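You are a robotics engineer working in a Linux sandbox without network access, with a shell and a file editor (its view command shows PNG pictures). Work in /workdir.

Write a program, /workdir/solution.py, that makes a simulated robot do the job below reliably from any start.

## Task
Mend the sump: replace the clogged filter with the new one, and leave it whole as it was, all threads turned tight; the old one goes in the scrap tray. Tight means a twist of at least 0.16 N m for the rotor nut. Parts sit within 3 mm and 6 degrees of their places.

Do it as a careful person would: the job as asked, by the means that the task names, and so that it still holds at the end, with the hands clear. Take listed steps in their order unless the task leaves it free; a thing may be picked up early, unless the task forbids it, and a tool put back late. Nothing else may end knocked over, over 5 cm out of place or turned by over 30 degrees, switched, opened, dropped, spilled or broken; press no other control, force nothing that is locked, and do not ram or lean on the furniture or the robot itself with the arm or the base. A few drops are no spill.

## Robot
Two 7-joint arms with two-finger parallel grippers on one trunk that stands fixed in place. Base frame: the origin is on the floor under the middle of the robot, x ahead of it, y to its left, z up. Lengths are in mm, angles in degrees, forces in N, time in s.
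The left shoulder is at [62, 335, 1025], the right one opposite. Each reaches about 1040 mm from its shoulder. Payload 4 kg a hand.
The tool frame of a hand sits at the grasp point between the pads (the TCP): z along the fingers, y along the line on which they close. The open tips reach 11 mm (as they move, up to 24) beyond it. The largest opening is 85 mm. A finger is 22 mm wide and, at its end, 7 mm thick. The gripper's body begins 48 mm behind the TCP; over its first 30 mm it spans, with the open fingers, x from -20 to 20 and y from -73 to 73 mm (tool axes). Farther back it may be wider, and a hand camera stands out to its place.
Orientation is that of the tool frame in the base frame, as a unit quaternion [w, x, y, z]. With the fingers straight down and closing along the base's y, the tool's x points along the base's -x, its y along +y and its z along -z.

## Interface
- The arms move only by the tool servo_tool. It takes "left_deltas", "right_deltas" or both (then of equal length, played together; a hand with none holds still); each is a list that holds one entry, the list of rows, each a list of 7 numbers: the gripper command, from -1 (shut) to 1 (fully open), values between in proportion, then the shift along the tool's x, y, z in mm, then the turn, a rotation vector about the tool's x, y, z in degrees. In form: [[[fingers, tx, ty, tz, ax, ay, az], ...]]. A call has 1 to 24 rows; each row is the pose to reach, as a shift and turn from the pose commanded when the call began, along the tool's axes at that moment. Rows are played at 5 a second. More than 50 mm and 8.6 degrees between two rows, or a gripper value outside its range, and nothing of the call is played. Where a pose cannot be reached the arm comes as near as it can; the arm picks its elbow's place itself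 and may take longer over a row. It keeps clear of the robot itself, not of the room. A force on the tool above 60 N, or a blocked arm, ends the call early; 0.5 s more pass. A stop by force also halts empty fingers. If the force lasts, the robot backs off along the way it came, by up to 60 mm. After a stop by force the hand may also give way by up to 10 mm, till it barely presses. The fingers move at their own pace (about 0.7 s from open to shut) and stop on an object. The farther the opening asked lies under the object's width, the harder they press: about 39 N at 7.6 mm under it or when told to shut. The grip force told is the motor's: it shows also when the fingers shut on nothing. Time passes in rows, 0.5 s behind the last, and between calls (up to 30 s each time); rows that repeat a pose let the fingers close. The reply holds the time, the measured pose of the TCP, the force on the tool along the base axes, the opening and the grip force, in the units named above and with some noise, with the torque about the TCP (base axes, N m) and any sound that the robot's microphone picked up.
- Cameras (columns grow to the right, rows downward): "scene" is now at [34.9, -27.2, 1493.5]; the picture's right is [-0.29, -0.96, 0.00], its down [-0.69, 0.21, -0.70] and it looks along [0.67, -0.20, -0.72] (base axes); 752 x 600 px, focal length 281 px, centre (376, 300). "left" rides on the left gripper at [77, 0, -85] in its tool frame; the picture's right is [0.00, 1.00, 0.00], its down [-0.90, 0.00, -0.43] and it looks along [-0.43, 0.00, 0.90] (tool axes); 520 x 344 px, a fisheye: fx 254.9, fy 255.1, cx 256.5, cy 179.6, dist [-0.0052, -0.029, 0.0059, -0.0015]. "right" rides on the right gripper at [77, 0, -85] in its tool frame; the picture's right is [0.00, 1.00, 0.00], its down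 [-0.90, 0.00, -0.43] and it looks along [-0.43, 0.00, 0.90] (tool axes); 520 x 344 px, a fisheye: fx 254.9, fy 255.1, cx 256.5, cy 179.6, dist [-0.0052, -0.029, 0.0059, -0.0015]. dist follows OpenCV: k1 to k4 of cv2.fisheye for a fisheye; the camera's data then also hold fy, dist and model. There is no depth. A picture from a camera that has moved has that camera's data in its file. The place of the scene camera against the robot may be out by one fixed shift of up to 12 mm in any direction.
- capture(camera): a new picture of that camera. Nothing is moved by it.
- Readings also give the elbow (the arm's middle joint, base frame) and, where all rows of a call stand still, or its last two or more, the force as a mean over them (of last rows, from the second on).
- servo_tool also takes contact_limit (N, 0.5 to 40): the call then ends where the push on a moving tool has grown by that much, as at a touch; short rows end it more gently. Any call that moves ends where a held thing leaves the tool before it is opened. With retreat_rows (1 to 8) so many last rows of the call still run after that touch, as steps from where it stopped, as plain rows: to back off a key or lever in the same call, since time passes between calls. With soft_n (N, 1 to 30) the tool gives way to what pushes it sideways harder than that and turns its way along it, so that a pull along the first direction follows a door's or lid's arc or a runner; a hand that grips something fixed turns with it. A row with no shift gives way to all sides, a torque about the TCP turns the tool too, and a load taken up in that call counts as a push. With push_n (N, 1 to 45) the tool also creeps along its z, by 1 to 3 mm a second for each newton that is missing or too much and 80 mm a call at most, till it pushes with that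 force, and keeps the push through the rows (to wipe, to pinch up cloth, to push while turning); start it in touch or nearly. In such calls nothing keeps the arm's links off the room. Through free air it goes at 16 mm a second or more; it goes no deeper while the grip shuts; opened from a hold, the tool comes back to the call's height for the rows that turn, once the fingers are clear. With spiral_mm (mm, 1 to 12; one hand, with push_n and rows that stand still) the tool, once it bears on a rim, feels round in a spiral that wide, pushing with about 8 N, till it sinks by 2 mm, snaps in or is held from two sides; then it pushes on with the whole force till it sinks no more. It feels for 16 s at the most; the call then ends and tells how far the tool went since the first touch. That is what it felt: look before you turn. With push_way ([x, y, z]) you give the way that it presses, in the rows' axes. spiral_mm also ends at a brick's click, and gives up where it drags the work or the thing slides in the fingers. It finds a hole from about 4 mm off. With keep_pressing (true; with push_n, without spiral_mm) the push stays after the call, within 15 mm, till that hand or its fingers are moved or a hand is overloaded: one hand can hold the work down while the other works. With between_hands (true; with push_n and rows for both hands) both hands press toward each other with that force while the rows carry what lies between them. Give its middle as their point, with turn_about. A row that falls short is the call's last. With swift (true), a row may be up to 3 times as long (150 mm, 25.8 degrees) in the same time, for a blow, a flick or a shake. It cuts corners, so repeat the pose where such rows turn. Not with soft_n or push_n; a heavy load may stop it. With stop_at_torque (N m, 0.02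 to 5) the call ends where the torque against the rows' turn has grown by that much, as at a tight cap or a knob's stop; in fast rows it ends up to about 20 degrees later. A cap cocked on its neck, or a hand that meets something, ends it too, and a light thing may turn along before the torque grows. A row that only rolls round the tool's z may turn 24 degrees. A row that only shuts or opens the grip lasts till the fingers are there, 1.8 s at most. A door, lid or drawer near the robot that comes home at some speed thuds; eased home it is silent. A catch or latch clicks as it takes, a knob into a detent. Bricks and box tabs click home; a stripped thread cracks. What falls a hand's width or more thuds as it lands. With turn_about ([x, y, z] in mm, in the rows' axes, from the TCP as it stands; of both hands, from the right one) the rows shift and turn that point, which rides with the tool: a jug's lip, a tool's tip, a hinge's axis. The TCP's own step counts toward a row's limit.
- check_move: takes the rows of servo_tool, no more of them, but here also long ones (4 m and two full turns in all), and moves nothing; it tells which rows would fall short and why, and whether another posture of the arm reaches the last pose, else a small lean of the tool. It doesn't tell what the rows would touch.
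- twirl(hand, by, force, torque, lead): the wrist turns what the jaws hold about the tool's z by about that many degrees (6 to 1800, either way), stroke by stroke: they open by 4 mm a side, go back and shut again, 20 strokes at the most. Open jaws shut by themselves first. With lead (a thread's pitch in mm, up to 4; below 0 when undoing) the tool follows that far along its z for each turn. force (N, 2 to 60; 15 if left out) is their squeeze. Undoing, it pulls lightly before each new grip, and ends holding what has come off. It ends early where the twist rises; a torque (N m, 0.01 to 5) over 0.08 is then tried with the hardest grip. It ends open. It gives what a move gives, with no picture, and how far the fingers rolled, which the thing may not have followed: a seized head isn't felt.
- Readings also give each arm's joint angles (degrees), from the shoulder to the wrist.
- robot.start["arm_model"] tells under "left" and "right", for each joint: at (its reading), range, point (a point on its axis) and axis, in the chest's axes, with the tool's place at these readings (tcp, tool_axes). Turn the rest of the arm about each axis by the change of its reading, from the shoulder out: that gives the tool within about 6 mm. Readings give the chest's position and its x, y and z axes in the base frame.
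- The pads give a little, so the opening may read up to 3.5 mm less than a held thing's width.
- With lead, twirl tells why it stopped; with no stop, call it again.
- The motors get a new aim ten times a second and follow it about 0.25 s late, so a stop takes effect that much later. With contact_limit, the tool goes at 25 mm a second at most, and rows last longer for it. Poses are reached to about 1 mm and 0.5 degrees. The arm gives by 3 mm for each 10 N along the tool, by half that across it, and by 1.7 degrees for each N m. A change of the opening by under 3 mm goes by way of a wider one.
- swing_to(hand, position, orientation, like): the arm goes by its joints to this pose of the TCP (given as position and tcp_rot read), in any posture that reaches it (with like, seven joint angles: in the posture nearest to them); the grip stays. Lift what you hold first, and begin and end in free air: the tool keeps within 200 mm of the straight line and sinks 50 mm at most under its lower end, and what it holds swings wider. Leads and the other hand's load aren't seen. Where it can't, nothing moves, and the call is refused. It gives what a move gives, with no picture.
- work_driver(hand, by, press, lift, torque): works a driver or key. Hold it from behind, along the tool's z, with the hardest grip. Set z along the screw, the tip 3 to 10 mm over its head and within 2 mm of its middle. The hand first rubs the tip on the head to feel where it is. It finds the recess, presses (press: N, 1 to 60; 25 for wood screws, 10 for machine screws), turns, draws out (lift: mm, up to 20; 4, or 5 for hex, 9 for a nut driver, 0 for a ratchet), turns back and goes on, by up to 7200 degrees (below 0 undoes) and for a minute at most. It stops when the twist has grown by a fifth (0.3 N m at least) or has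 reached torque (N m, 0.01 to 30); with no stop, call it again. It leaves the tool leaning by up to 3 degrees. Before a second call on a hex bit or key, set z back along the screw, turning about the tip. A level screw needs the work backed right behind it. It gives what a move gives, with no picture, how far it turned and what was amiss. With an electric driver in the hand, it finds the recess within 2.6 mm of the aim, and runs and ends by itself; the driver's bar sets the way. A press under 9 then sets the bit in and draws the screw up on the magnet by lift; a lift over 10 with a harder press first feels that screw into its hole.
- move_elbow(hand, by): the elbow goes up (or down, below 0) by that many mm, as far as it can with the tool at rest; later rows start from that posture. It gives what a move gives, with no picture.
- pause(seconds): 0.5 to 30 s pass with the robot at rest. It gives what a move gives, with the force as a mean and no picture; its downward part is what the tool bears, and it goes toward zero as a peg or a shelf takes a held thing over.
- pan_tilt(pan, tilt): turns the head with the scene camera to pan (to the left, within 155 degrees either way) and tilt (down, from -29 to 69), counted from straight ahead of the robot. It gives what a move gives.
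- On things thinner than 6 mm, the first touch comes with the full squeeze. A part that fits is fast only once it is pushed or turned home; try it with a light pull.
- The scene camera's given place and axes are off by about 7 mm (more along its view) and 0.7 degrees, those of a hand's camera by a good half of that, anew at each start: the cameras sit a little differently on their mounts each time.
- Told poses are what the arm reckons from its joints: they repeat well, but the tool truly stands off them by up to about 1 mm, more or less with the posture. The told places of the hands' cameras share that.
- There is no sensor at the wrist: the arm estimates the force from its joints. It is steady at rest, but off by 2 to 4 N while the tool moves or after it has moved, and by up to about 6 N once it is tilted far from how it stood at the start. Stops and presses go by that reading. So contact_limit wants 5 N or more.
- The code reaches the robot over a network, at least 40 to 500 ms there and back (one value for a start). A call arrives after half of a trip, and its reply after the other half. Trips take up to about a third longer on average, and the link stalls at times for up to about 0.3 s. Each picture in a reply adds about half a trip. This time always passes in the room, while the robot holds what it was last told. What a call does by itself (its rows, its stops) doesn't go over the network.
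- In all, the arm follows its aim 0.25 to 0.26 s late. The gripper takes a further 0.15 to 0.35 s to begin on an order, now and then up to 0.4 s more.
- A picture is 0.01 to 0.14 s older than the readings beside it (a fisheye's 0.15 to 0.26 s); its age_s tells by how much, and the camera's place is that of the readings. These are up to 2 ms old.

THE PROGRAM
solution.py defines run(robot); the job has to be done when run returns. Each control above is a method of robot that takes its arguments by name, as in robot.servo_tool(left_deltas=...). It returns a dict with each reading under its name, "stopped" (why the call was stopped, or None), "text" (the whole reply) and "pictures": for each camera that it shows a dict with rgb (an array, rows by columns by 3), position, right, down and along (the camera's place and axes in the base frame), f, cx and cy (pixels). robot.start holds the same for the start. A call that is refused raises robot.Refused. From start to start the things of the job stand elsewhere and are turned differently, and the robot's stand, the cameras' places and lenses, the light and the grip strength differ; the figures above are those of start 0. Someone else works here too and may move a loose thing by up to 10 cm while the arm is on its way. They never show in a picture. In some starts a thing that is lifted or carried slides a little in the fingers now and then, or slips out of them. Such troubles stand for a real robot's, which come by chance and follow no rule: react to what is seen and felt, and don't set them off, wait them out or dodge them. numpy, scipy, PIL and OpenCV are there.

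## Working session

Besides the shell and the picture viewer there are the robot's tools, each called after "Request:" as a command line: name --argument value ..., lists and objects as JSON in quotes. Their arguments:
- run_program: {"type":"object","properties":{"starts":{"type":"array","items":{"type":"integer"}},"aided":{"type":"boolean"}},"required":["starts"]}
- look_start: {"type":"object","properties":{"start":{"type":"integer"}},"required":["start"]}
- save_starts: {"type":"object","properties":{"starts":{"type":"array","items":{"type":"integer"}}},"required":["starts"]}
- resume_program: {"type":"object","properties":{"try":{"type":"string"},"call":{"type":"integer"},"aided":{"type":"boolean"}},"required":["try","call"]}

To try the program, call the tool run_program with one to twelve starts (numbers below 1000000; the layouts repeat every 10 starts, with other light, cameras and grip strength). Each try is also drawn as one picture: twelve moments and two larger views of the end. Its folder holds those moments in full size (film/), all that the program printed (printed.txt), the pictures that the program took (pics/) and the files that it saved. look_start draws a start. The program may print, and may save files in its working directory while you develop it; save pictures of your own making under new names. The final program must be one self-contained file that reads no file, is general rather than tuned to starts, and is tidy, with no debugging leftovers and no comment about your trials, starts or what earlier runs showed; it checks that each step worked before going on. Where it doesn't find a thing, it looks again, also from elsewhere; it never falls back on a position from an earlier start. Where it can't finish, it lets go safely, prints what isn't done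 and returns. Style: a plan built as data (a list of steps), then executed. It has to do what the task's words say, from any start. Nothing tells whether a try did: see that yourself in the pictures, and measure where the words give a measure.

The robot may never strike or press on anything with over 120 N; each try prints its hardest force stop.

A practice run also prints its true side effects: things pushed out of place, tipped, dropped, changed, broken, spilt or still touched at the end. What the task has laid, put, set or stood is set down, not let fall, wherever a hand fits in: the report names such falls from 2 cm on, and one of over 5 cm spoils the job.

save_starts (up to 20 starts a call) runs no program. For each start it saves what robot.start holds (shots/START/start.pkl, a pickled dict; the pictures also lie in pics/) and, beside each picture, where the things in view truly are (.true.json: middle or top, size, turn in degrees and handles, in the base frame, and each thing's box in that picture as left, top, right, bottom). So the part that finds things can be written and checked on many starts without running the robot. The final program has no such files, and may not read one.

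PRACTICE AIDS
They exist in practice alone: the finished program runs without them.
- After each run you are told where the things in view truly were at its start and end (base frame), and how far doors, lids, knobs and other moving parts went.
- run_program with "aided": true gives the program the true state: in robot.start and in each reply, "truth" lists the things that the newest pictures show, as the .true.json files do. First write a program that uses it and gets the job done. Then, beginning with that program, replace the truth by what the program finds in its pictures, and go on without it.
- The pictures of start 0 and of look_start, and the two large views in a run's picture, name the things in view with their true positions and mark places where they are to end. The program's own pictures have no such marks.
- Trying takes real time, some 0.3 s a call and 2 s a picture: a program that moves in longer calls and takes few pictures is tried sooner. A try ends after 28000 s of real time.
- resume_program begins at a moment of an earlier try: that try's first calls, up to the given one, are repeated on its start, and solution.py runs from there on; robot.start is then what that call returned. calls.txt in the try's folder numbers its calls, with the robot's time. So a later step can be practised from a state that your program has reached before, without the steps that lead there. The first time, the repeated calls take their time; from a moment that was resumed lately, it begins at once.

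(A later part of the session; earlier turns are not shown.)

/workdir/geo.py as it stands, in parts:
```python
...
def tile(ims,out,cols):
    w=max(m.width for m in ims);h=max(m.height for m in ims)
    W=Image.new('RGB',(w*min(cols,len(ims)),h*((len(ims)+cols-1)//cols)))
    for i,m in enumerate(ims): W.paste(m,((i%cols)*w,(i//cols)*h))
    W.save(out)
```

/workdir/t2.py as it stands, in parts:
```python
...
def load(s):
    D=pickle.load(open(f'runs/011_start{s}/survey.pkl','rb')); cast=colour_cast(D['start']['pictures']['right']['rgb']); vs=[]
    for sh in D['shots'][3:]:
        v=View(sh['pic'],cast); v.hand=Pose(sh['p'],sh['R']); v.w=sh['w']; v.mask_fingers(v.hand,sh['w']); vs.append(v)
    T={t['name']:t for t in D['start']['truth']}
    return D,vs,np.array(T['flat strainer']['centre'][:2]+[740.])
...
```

```bash
cd /workdir && cat dev.py e1.py t2.py t1.py mont.py; ls runs
```

```text
import glob,pickle,time,sys
from PIL import Image,ImageDraw
exec(''.join(open(f).read() for f in sorted(glob.glob('/workdir/src/[1-9]_*.py'))))
from geo import tile
def overlay(view,items,crop=None,s=2,text=''):
    H,W=view.usable.shape
    im=(255*(view.rgb/255.)**.7); im[view.usable==0]*=[1,.6,.6]
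    m=Image.fromarray(im.astype('uint8')).resize((int(W*s),int(H*s)),Image.BICUBIC); d=ImageDraw.Draw(m)
    for shape,pose in items:
        if pose is None: continue
        P,T,o=shape.outline(pose.inv()(view.camera.p))
        for (u,v),k in zip((view.project(pose(P))+.5)*s,o): d.ellipse([u-.8,v-.8,u+.8,v+.8],fill=(255,0,0) if k else (255,255,0))
    if crop: m=m.crop([int(k*s) for k in crop])
    ImageDraw.Draw(m).text((3,3),text,fill=(0,255,255)); return m
def ps(p): return 'None' if p is None else '%s yaw %.1f tilt %.1f'%(p.p.round(1),p.yaw,p.tilt)
import pickle
def run(robot):
    L,A=Arm(robot,'left'),Arm(robot,'right')
    D={'start':robot.start,'shots':[]}
    def snap(cam,arm=None):
        r=robot.capture(camera=cam); D['shots'].append(dict(cam=cam,pic=r['pictures'][cam],p=arm and arm.pose.p,R=arm and arm.pose.R,w=arm and arm.width,truth=r.get('truth')))
    def show(a,g,s): print(a.side,s,np.round(a.error(g),2),a.joints)
    g=Pose([400,380,1130],hand_rotation(40)); s=L.move(g); show(L,g,s)
    g=A.facing(np.array([420,-450,1130.])); print(A.joints)
    x,y,z,w=Rotation.from_matrix(g.R).as_quat()
    try: r=robot.swing_to(hand='right',position=list(g.p),orientation=[w,x,y,z],like=[-18,10,0,85,0,85,0]); A.read(r); print('t',r['time_s'])
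    except robot.Refused as e: print('REFUSED',e); A.move(g)
    show(A,g,None)
    snap('scene'); snap('right',A); snap('left',L)
    T={t['name']:t for t in robot.start['truth']}
    S=np.array(T['flat strainer']['centre'][:2]+[882.]); N=S+[0,-45,0]
    for pt,back,wind,lean in [(S+[-40,0,0],190,0,0),(S,70,-90,0),(S,70,-90,28),(S,70,0,28),(S,70,90,28),(S,70,90,0),(N,50,0,0)]:
        g=A.facing(pt,back,wind,lean); s=A.follow(A.path(A.pose,g)+[g]); show(A,g,s); p0=A.pose; snap('right',A)
        A.read(robot.pause(seconds=0.5)); print('   creep',np.round(A.error(p0),2))
    pickle.dump(D,open('survey.pkl','wb'))
from dev import *
def load(s):
    D=pickle.load(open(f'runs/011_start{s}/survey.pkl','rb')); cast=colour_cast(D['start']['pictures']['right']['rgb']); vs=[]
    for sh in D['shots'][3:]:
        v=View(sh['pic'],cast); v.hand=Pose(sh['p'],sh['R']); v.w=sh['w']; v.mask_fingers(v.hand,sh['w']); vs.append(v)
    T={t['name']:t for t in D['start']['truth']}
    return D,vs,np.array(T['flat strainer']['centre'][:2]+[740.])
def nutpix(v,N):
    e=v.project(N); return min((b for b in v.blobs('orange',60)),key=lambda b:np.linalg.norm(b[0]-e))[0]
if __name__=='__main__':
  out={}
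  for s in range(10):
    D,vs,S=load(s); N=S+[0,-45,136]
    m=[(v.hand.inv()@v.told) for v in vs]; mp=np.array([x.p for x in m])
    for sel in ([0,1,2,3,4,5,6],[0,1,3,5,6]):
        u=[vs[i] for i in sel]
        for v in u: v.camera=v.told
        pt,sh=triangulate(u,[nutpix(v,N) for v in u])
        sump,corr=calibrate(u,Pose([pt[0],pt[1]+45,pt[2]-136],rot(z=-90)),Pose(sh),(5,4,4,3,3,2,2,2))
        print(s,'tri',(pt-N).round(1),sh.round(1),'| fit',(sump.p-S).round(2),round(sump.yaw,2),corr.p.round(2),rotvec(corr.R).round(2),'%.2f'%support(WHOLE_SUMP,sump,u))
        out.setdefault(s,(sump,corr))
    print('   mount',mp.mean(0).round(2),mp.std(0).round(2))
    if s==1: tile([overlay(v,[(WHOLE_SUMP,sump)],s=1.1) for v in vs[:6]],'v/a.png',3)
from dev import *
cast=colour_cast(pickle.load(open('shots/0/start.pkl','rb'))['pictures']['right']['rgb'])
corr=Pose()
def V(f):
    d=pickle.load(open('runs/'+f+'.pkl','rb')); v=View(d['pic'],cast); v.camera=v.told@corr; v.hand=Pose(d['p'],d['R']); v.mask_fingers(v.hand,d['w']); return v
vs=[V('003_start0/'+n) for n in ('a0','a1','a8','a9','a10')]
pt,sh=triangulate(vs,[v.blobs('orange')[0][0] for v in vs]); print(pt,sh)
sump,corr=calibrate(vs,Pose([pt[0],pt[1]+45,pt[2]-136],rot(z=-90)),Pose(sh),(4,4,3,3,2,2,2)); print(ps(sump),corr.p,rotvec(corr.R),support(WHOLE_SUMP,sump,vs))
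ims=[overlay(vs[3],[(WHOLE_SUMP,sump)],s=1.1)]
for f,parts in [('005_start0/c3',[NUT]),('005_start0/c9',[ROTOR]),('005_start0/c15',[BASKET,NUT,TRAY]),('007_start0/c22',[STRAINER,NEW_FILTER]),('008_start0/e0',[TRAY,BASKET,NUT]),('008_start0/e3',[NEW_FILTER,STRAINER,ROTOR,NUT]),('003_start0/a0',[NEW_FILTER,TRAY,LEAFLET,ROTOR,STRAINER,NUT,BASKET]),('007_start0/c24',[NEW_FILTER,STRAINER,NUT,BASKET,ROTOR])]:
    v=V(f); it=[]
    for P in parts:
        t=time.time(); m,pose=find_resting(P,[v],740,places_round(v.hand.p,380,6),P.rests); print(f,P.name,'%.2f'%m,ps(pose),'%.1fs'%(time.time()-t), pose and '%.2f'%support(P.shape,pose,[v])); it.append((P.shape,pose))
    ims.append(overlay(v,it,s=1.1))
tile(ims,'v/a.png',3)
import sys,pickle,glob,numpy as np
from PIL import Image,ImageDraw
def mont(files,out,cols=3,scale=1.0,crop=None,gam=1.0):
    ims=[]
    for f in files:
        m=Image.fromarray(pickle.load(open(f,'rb'))['pic']['rgb']) if f.endswith('pkl') else Image.open(f).convert('RGB')
        if crop: m=m.crop(crop)
        if gam!=1: m=Image.fromarray((255*(np.array(m)/255.)**gam).astype('uint8'))
        m=m.resize((int(m.width*scale),int(m.height*scale)),Image.BICUBIC)
        ImageDraw.Draw(m).text((3,3),f[-28:],fill=(255,255,0)); ims.append(m)
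    w=max(m.width for m in ims);h=max(m.height for m in ims)
    W=Image.new('RGB',(w*min(cols,len(ims)),h*((len(ims)+cols-1)//cols)))
    for i,m in enumerate(ims): W.paste(m,((i%cols)*w,(i//cols)*h))
    W.save(out)
if __name__=='__main__':
    mont(sys.argv[4:],sys.argv[1],int(sys.argv[2]),float(sys.argv[3]),gam=0.75)
002_start0
003_start0
004_start0
005_start0
006_start0
007_start0
008_start0
009_start0
010_start0
011_start0
011_start1
011_start2
011_start3
011_start4
011_start5
011_start6
011_start7
011_start8
011_start9
```

View /workdir/start0/pics/000_scene.png

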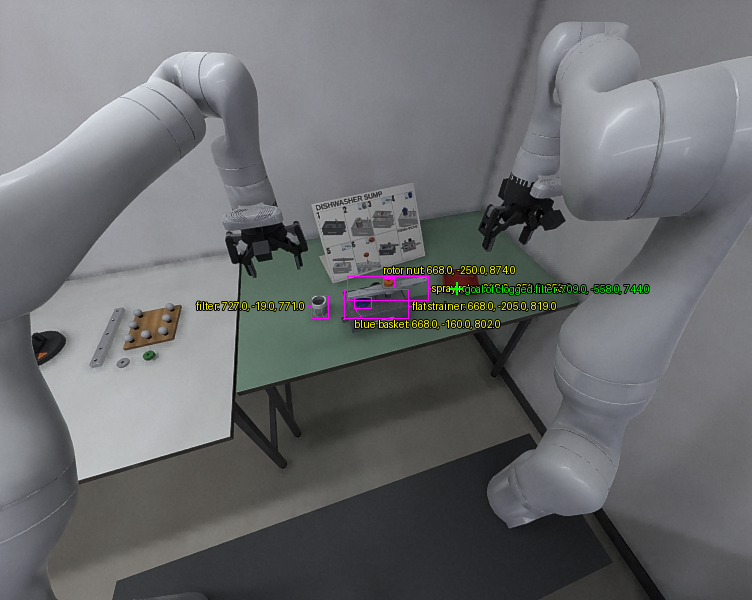

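```bash
cd /workdir && python3 - <<'E'
import pickle,json
D=pickle.load(open('runs/011_start1/survey.pkl','rb'))
for t in D['start']['truth']: print(t)
print(D['start'].keys())
print(json.dumps(D['start']['arm_model']['right']))
from dev import *
ims=[Image.fromarray(s['pic']['rgb']).resize((520,344)) for s in D['shots']]
tile(ims[:9],'v/a.png',3)
E
cat runs/011_start1/printed.txt | head -40
```

```text
{'name': 'filter', 'centre': [833.0, -106.0, 771.0], 'size': [52.0, 52.0, 62.0], 'yaw': 54.0, 'tilt': 0, 'foot_top_z': [740.0, 802.0]}
{'name': 'flat strainer', 'centre': [668.0, -155.0, 819.0], 'size': [192.0, 120.0, 21.0], 'yaw': -90.0, 'tilt': 0, 'foot_top_z': [809.0, 830.0]}
{'name': 'blue basket', 'centre': [668.0, -110.0, 802.0], 'size': [54.0, 54.0, 61.0], 'yaw': -90.0, 'tilt': 0, 'foot_top_z': [772.0, 833.0]}
{'name': 'spray rotor', 'centre': [668.0, -200.0, 853.0], 'size': [280.0, 42.0, 22.0], 'yaw': -90.0, 'tilt': 0, 'foot_top_z': [842.0, 864.0]}
{'name': 'rotor nut', 'centre': [668.0, -200.0, 874.0], 'size': [32.0, 32.0, 17.0], 'yaw': -90.0, 'tilt': 0, 'foot_top_z': [865.0, 882.0]}
{'name': 'scrap tray', 'top': [681.0, -486.0, 744.0], 'size': [120.0, 100.0], 'yaw': -67.0}
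{'name': 'scrap tray', 'centre': [681.0, -486.0, 757.0], 'size': [130.0, 110.0, 35.0], 'yaw': -67.0, 'tilt': 0, 'foot_top_z': [740.0, 775.0]}
dict_keys(['stopped', 'text', 'time_s', 'left_position', 'left_tcp_rot', 'left_force', 'left_wrist_torque', 'left_width', 'left_finger_force', 'left_joint angles', 'left_elbow', 'right_position', 'right_tcp_rot', 'right_force', 'right_wrist_torque', 'right_width', 'right_finger_force', 'right_joint angles', 'right_elbow', 'chest position', 'chest axes', 'head pan, tilt', 'truth', 'pictures', 'arm_model'])
{"at": [116.9, -39.18, 75.7, 95.3, 37.91, 94.72, 138.54], "range": [[-175.0, 175.0], [-126.0, 126.0], [-175.0, 175.0], [2.0, 145.0], [-175.0, 175.0], [-117.0, 117.0], [-175.0, 175.0]], "point": [[60.0, -330.0, -128.4], [64.8, -327.6, 0.0], [130.6, -443.2, 163.1], [187.2, -558.2, 330.0], [339.5, -417.4, 351.4], [418.6, -347.4, 360.3], [418.6, -347.2, 192.8]], "axis": [[0.0, 0.0, 1.0], [-0.8918, -0.4525, 0.0], [-0.2859, 0.5634, -0.7751], [-0.5601, 0.5581, 0.6122], [-0.7478, -0.6587, -0.0838], [-0.661, 0.7504, 0.0], [-0.0011, -0.001, 1.0]], "slides": [false, false, false, false, false, false, false], "tcp": [418.8, -347.0, 50.8], "tool_axes": [[-1.0, 0.0015, -0.0011], [0.0015, 1.0, 0.001], [0.0011, 0.001, -1.0]]}
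left None [1.12 0.21] [-10.8, 3.9, -2.1, 87.0, 0.0, 88.9, 148.7]
[116.9, -39.2, 75.7, 95.3, 37.9, 94.7, 138.5]
t 10.2
right None [0.46 0.23] [-16.9, 8.7, 2.0, 81.5, -0.2, 89.7, -0.3]
right None [1.53 0.32] [13.7, 42.8, -10.0, 39.0, 6.6, 98.6, -2.9]
   creep [0.37 0.16]
right None [0.65 0.26] [18.3, 49.6, 6.5, 46.9, -4.8, 83.8, -87.6]
   creep [0.24 0.09]
right None [0.41 0.2 ] [19.4, 27.7, 5.1, 97.3, -5.6, 27.0, -85.2]
   creep [0.52 0.15]
right None [0.59 0.45] [4.6, 29.1, -17.0, 96.6, 19.8, 28.4, -16.9]
   creep [0.2  0.16]
right None [0.76 0.48] [-10.7, 34.5, -41.2, 95.9, 43.7, 34.7, 54.9]
   creep [0.14 0.07]
right None [0.78 0.25] [5.9, 52.3, -28.9, 46.5, 22.4, 85.0, 79.3]
   creep [0.33 0.11]
right None [0.59 0.36] [8.2, 48.9, -9.3, 52.6, 7.1, 79.2, -3.9]
   creep [0.22 0.11]
```

View /workdir/v/a.png

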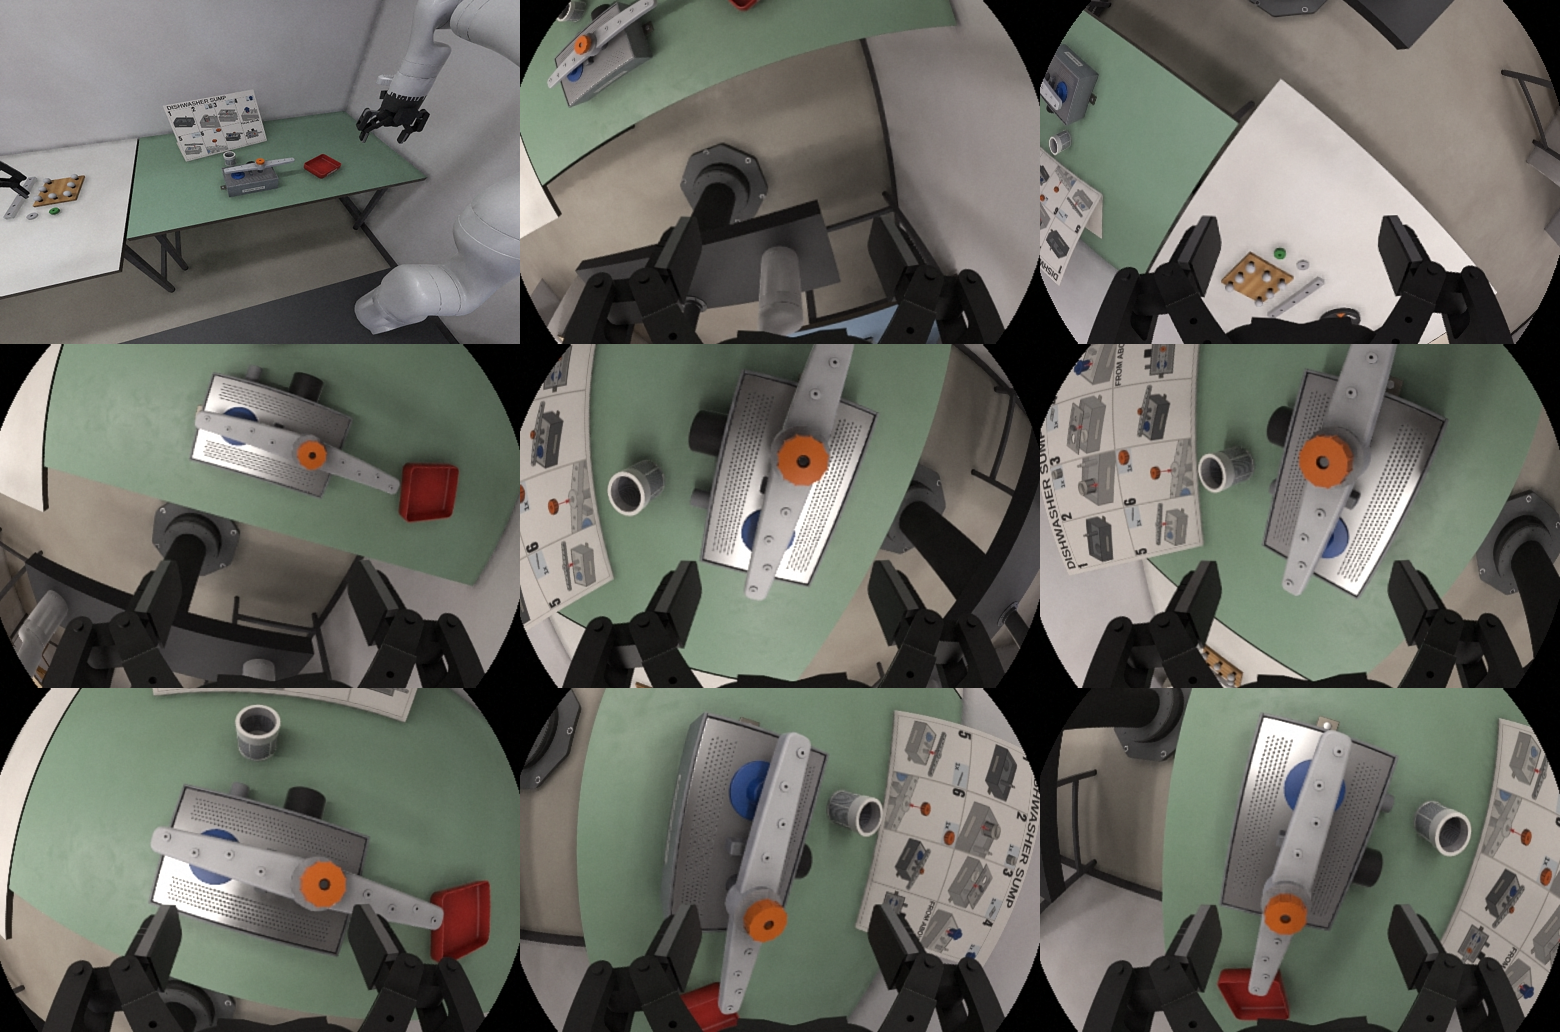

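```bash
cd /workdir && ls runs/005_start0/*.pkl runs/007_start0/*.pkl runs/008_start0/*.pkl | tr '\n' ' '; python3 mont.py v/a.png 3 1.0 runs/005_start0/c1.pkl runs/005_start0/c7.pkl runs/005_start0/c13.pkl runs/007_start0/c10.pkl runs/007_start0/c19.pkl runs/008_start0/d_cloggedfilter0.pkl runs/008_start0/d_cloggedfilter1.pkl runs/008_start0/e0.pkl runs/008_start0/e3.pkl
```

```text
runs/005_start0/c0.pkl runs/005_start0/c1.pkl runs/005_start0/c10.pkl runs/005_start0/c11.pkl runs/005_start0/c12.pkl runs/005_start0/c13.pkl runs/005_start0/c14.pkl runs/005_start0/c15.pkl runs/005_start0/c16.pkl runs/005_start0/c17.pkl runs/005_start0/c18.pkl runs/005_start0/c19.pkl runs/005_start0/c2.pkl runs/005_start0/c20.pkl runs/005_start0/c21.pkl runs/005_start0/c22.pkl runs/005_start0/c23.pkl runs/005_start0/c24.pkl runs/005_start0/c3.pkl runs/005_start0/c4.pkl runs/005_start0/c5.pkl runs/005_start0/c6.pkl runs/005_start0/c7.pkl runs/005_start0/c8.pkl runs/005_start0/c9.pkl runs/007_start0/c10.pkl runs/007_start0/c11.pkl runs/007_start0/c12.pkl runs/007_start0/c13.pkl runs/007_start0/c14.pkl runs/007_start0/c15.pkl runs/007_start0/c16.pkl runs/007_start0/c17.pkl runs/007_start0/c18.pkl runs/007_start0/c19.pkl runs/007_start0/c22.pkl runs/007_start0/c23.pkl runs/007_start0/c24.pkl runs/007_start0/c25.pkl runs/008_start0/d_bluebasket0.pkl runs/008_start0/d_bluebasket1.pkl runs/008_start0/d_cloggedfilter0.pkl runs/008_start0/d_cloggedfilter1.pkl runs/008_start0/d_filter0.pkl runs/008_start0/d_filter1.pkl runs/008_start0/d_flatstrainer0.pkl runs/008_start0/d_flatstrainer1.pkl runs/008_start0/e0.pkl runs/008_start0/e1.pkl runs/008_start0/e2.pkl runs/008_start0/e3.pkl runs/008_start0/e4.pkl runs/008_start0/e5.pkl runs/008_start0/e6.pkl 
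```

View /workdir/v/a.png

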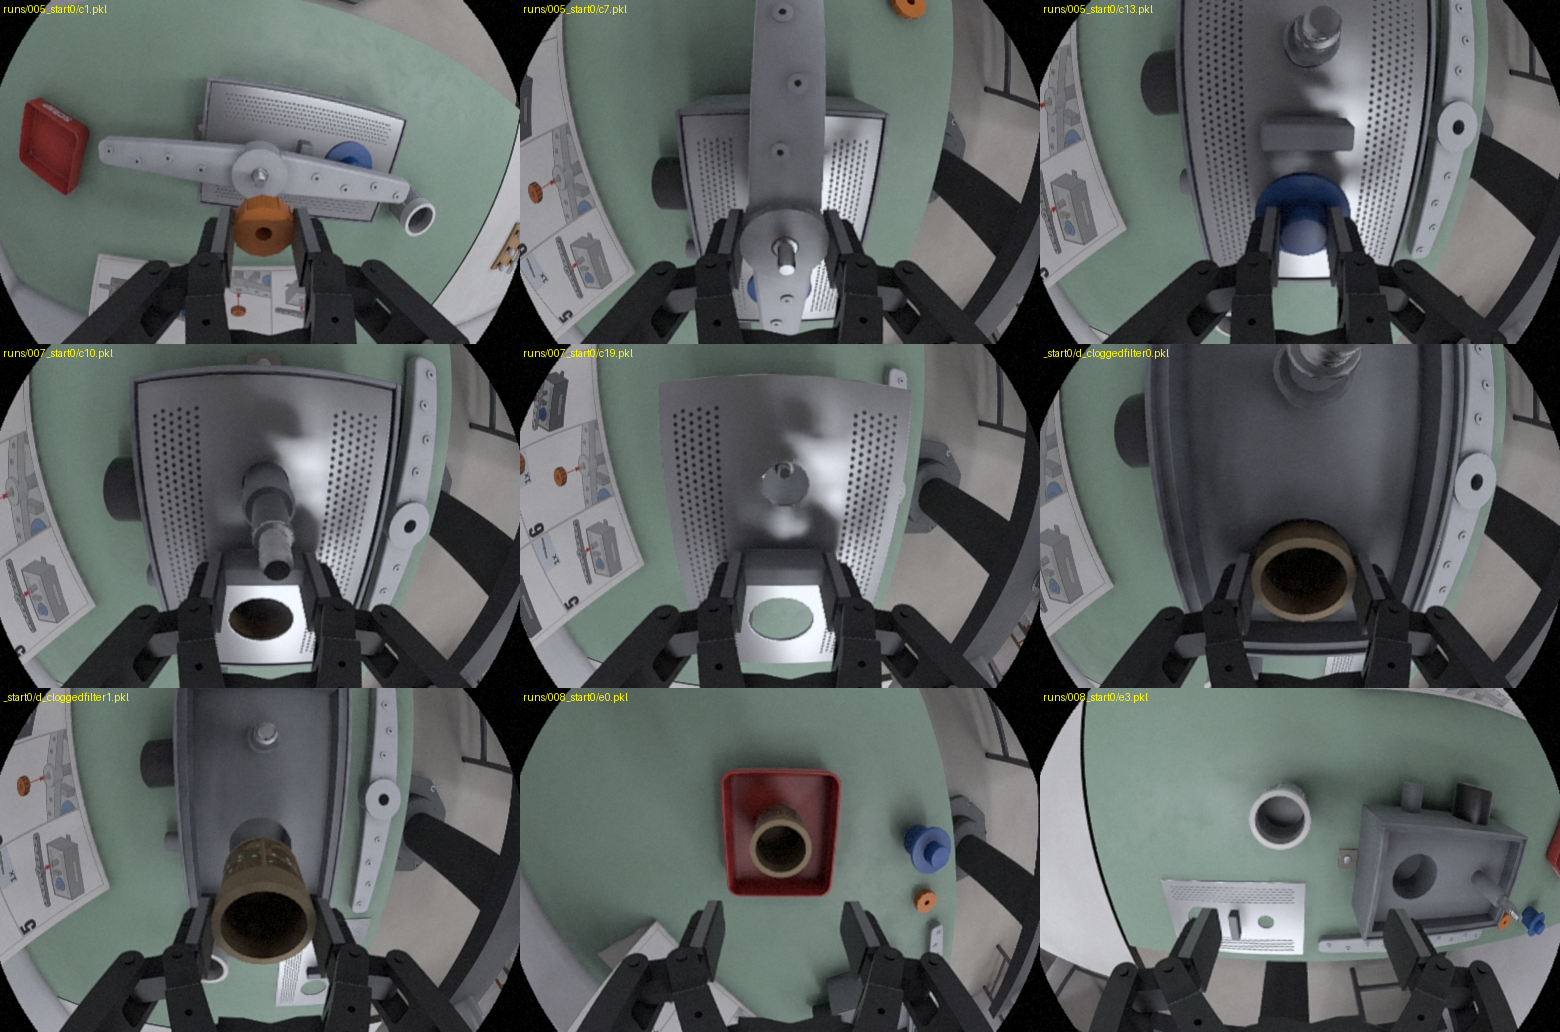

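```bash
cd /workdir && python3 - <<'E'
import pickle,numpy as np
for s in range(10):
    D=pickle.load(open(f'runs/011_start{s}/survey.pkl','rb'))
    T={t['name']:t for t in D['start']['truth']}
    sh=np.array(D['start']['chest position'])+D['start']['arm_model']['right']['point'][1]
    S=np.array(T['flat strainer']['centre'])
    print(s,S[:2],'filter',T.get('filter',{}).get('centre'),'tray',T.get('scrap tray',{}).get('centre'),'sh',sh.round(0),'dist',np.hypot(*(S-sh)[:2]).round(),D['start']['head pan, tilt'],D['start']['right_position'],D['start']['left_position'])
print(D['start']['right_tcp_rot'],{k:v for k,v in D['shots'][4]['pic'].items() if k!='rgb'})
E
tail -5 runs/010_start0/printed.txt | cut -c1-900; grep -h -i "come off" runs/*/printed.txt | head -2 | cut -c1-900
```

```text
0 [ 668. -205.] filter [727.0, -19.0, 771.0] tray None sh [  63. -335. 1025.] dist 619.0 [-16.7, 45.7] [450.5, -442.9, 1135.6] [540.5, 51.2, 1113.7]
1 [ 668. -155.] filter [833.0, -106.0, 771.0] tray [681.0, -486.0, 757.0] sh [  65. -328. 1025.] dist 627.0 [-14.9, 46.2] [418.7, -347.2, 1075.5] [539.9, 62.4, 1116.9]
2 [ 668. -155.] filter [682.0, 130.0, 771.0] tray None sh [  56. -334. 1025.] dist 637.0 [-12.5, 43.8] [462.7, -285.0, 1090.0] [458.7, 33.6, 1142.2]
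3 [ 668. -105.] filter [804.0, -56.0, 771.0] tray None sh [  56. -334. 1025.] dist 653.0 [-21.4, 46.2] [391.1, -242.3, 1141.9] [542.1, 40.9, 1093.7]
4 [ 668. -205.] filter [589.0, -6.0, 771.0] tray None sh [  65. -328. 1025.] dist 616.0 [-15.5, 47.3] [421.1, -343.3, 1131.2] [458.9, 28.6, 1148.6]
5 [ 668. -255.] filter [725.0, 25.0, 771.0] tray None sh [  58. -335. 1025.] dist 615.0 [-22.6, 44.4] [359.1, -407.8, 1167.9] [459.6, 3.6, 1169.0]
6 [ 668. -205.] filter [715.0, -42.0, 771.0] tray None sh [  65. -328. 1025.] dist 615.0 [-21.5, 44.0] [360.8, -285.6, 1151.4] [543.2, -7.6, 1081.2]
7 [ 718. -155.] filter [627.0, 149.0, 771.0] tray None sh [  64. -327. 1025.] dist 676.0 [-13.5, 54.1] [384.1, -254.0, 1164.3] [441.4, 127.5, 1093.0]
8 [ 668. -205.] filter [645.0, 25.0, 771.0] tray None sh [  56. -334. 1025.] dist 626.0 [-26.0, 44.3] [436.9, -323.6, 1118.1] [542.8, 24.1, 1070.2]
9 [ 668. -205.] filter [606.0, -31.0, 771.0] tray None sh [  56. -333. 1025.] dist 625.0 [-16.5, 47.7] [435.9, -325.3, 1108.1] [459.9, 0.7, 1158.9]
[0.001, 0.0, 1.0, 0.001] {'position': array([ 684.8, -279.4, 1036.4]), 'right': array([-0.9777, -0.2101,  0.0042]), 'down': array([-0.1879,  0.883 ,  0.4302]), 'along': array([-0.0941,  0.4198, -0.9027]), 'f': 254.9, 'cx': 256.5, 'cy': 179.6, 'fy': 255.1, 'dist': array([-0.0052, -0.029 ,  0.0059, -0.0015]), 'model': 'fisheye', 'age_s': 0.184}
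   TRUE rotor nut [668.0, -250.0, 874.0] [32.0, 32.0, 17.0] 93.0 0 [865.0, 882.0]
0.8 [ 668.4 -249.5  897. ] [ 0.29 -0.06 -0.01] fingers rolled: 90.0 | strokes: 2
   TRUE rotor nut [668.0, -250.0, 874.0] [32.0, 32.0, 17.0] 93.0 0 [865.0, 882.0]
1.0 [ 668.3 -249.3  896.9] [ 0.25 -0.08 -0.19] fingers rolled: 90.0 | strokes: 2
   TRUE rotor nut [668.0, -250.0, 874.0] [32.0, 32.0, 17.0] 93.0 0 [865.0, 882.0]
twirl t=234.0 [ 667.9 -250.1  907.1] cmd [ 667.9 -250.1  907.1] rot [0.1 0.4 8. ] F [ 0.6 -1.1  0.8] T [ 0.33  0.08 -0.21] w 32.0 ff 38.8 q [-7.8, 53.4, -38.2, 57.1, 30.3, 78.5, 163.8] STOP:it has come off its thread and is still held
fingers rolled: -370.0 | strokes: 3 | stopped: it has come off its thread and is still held
```

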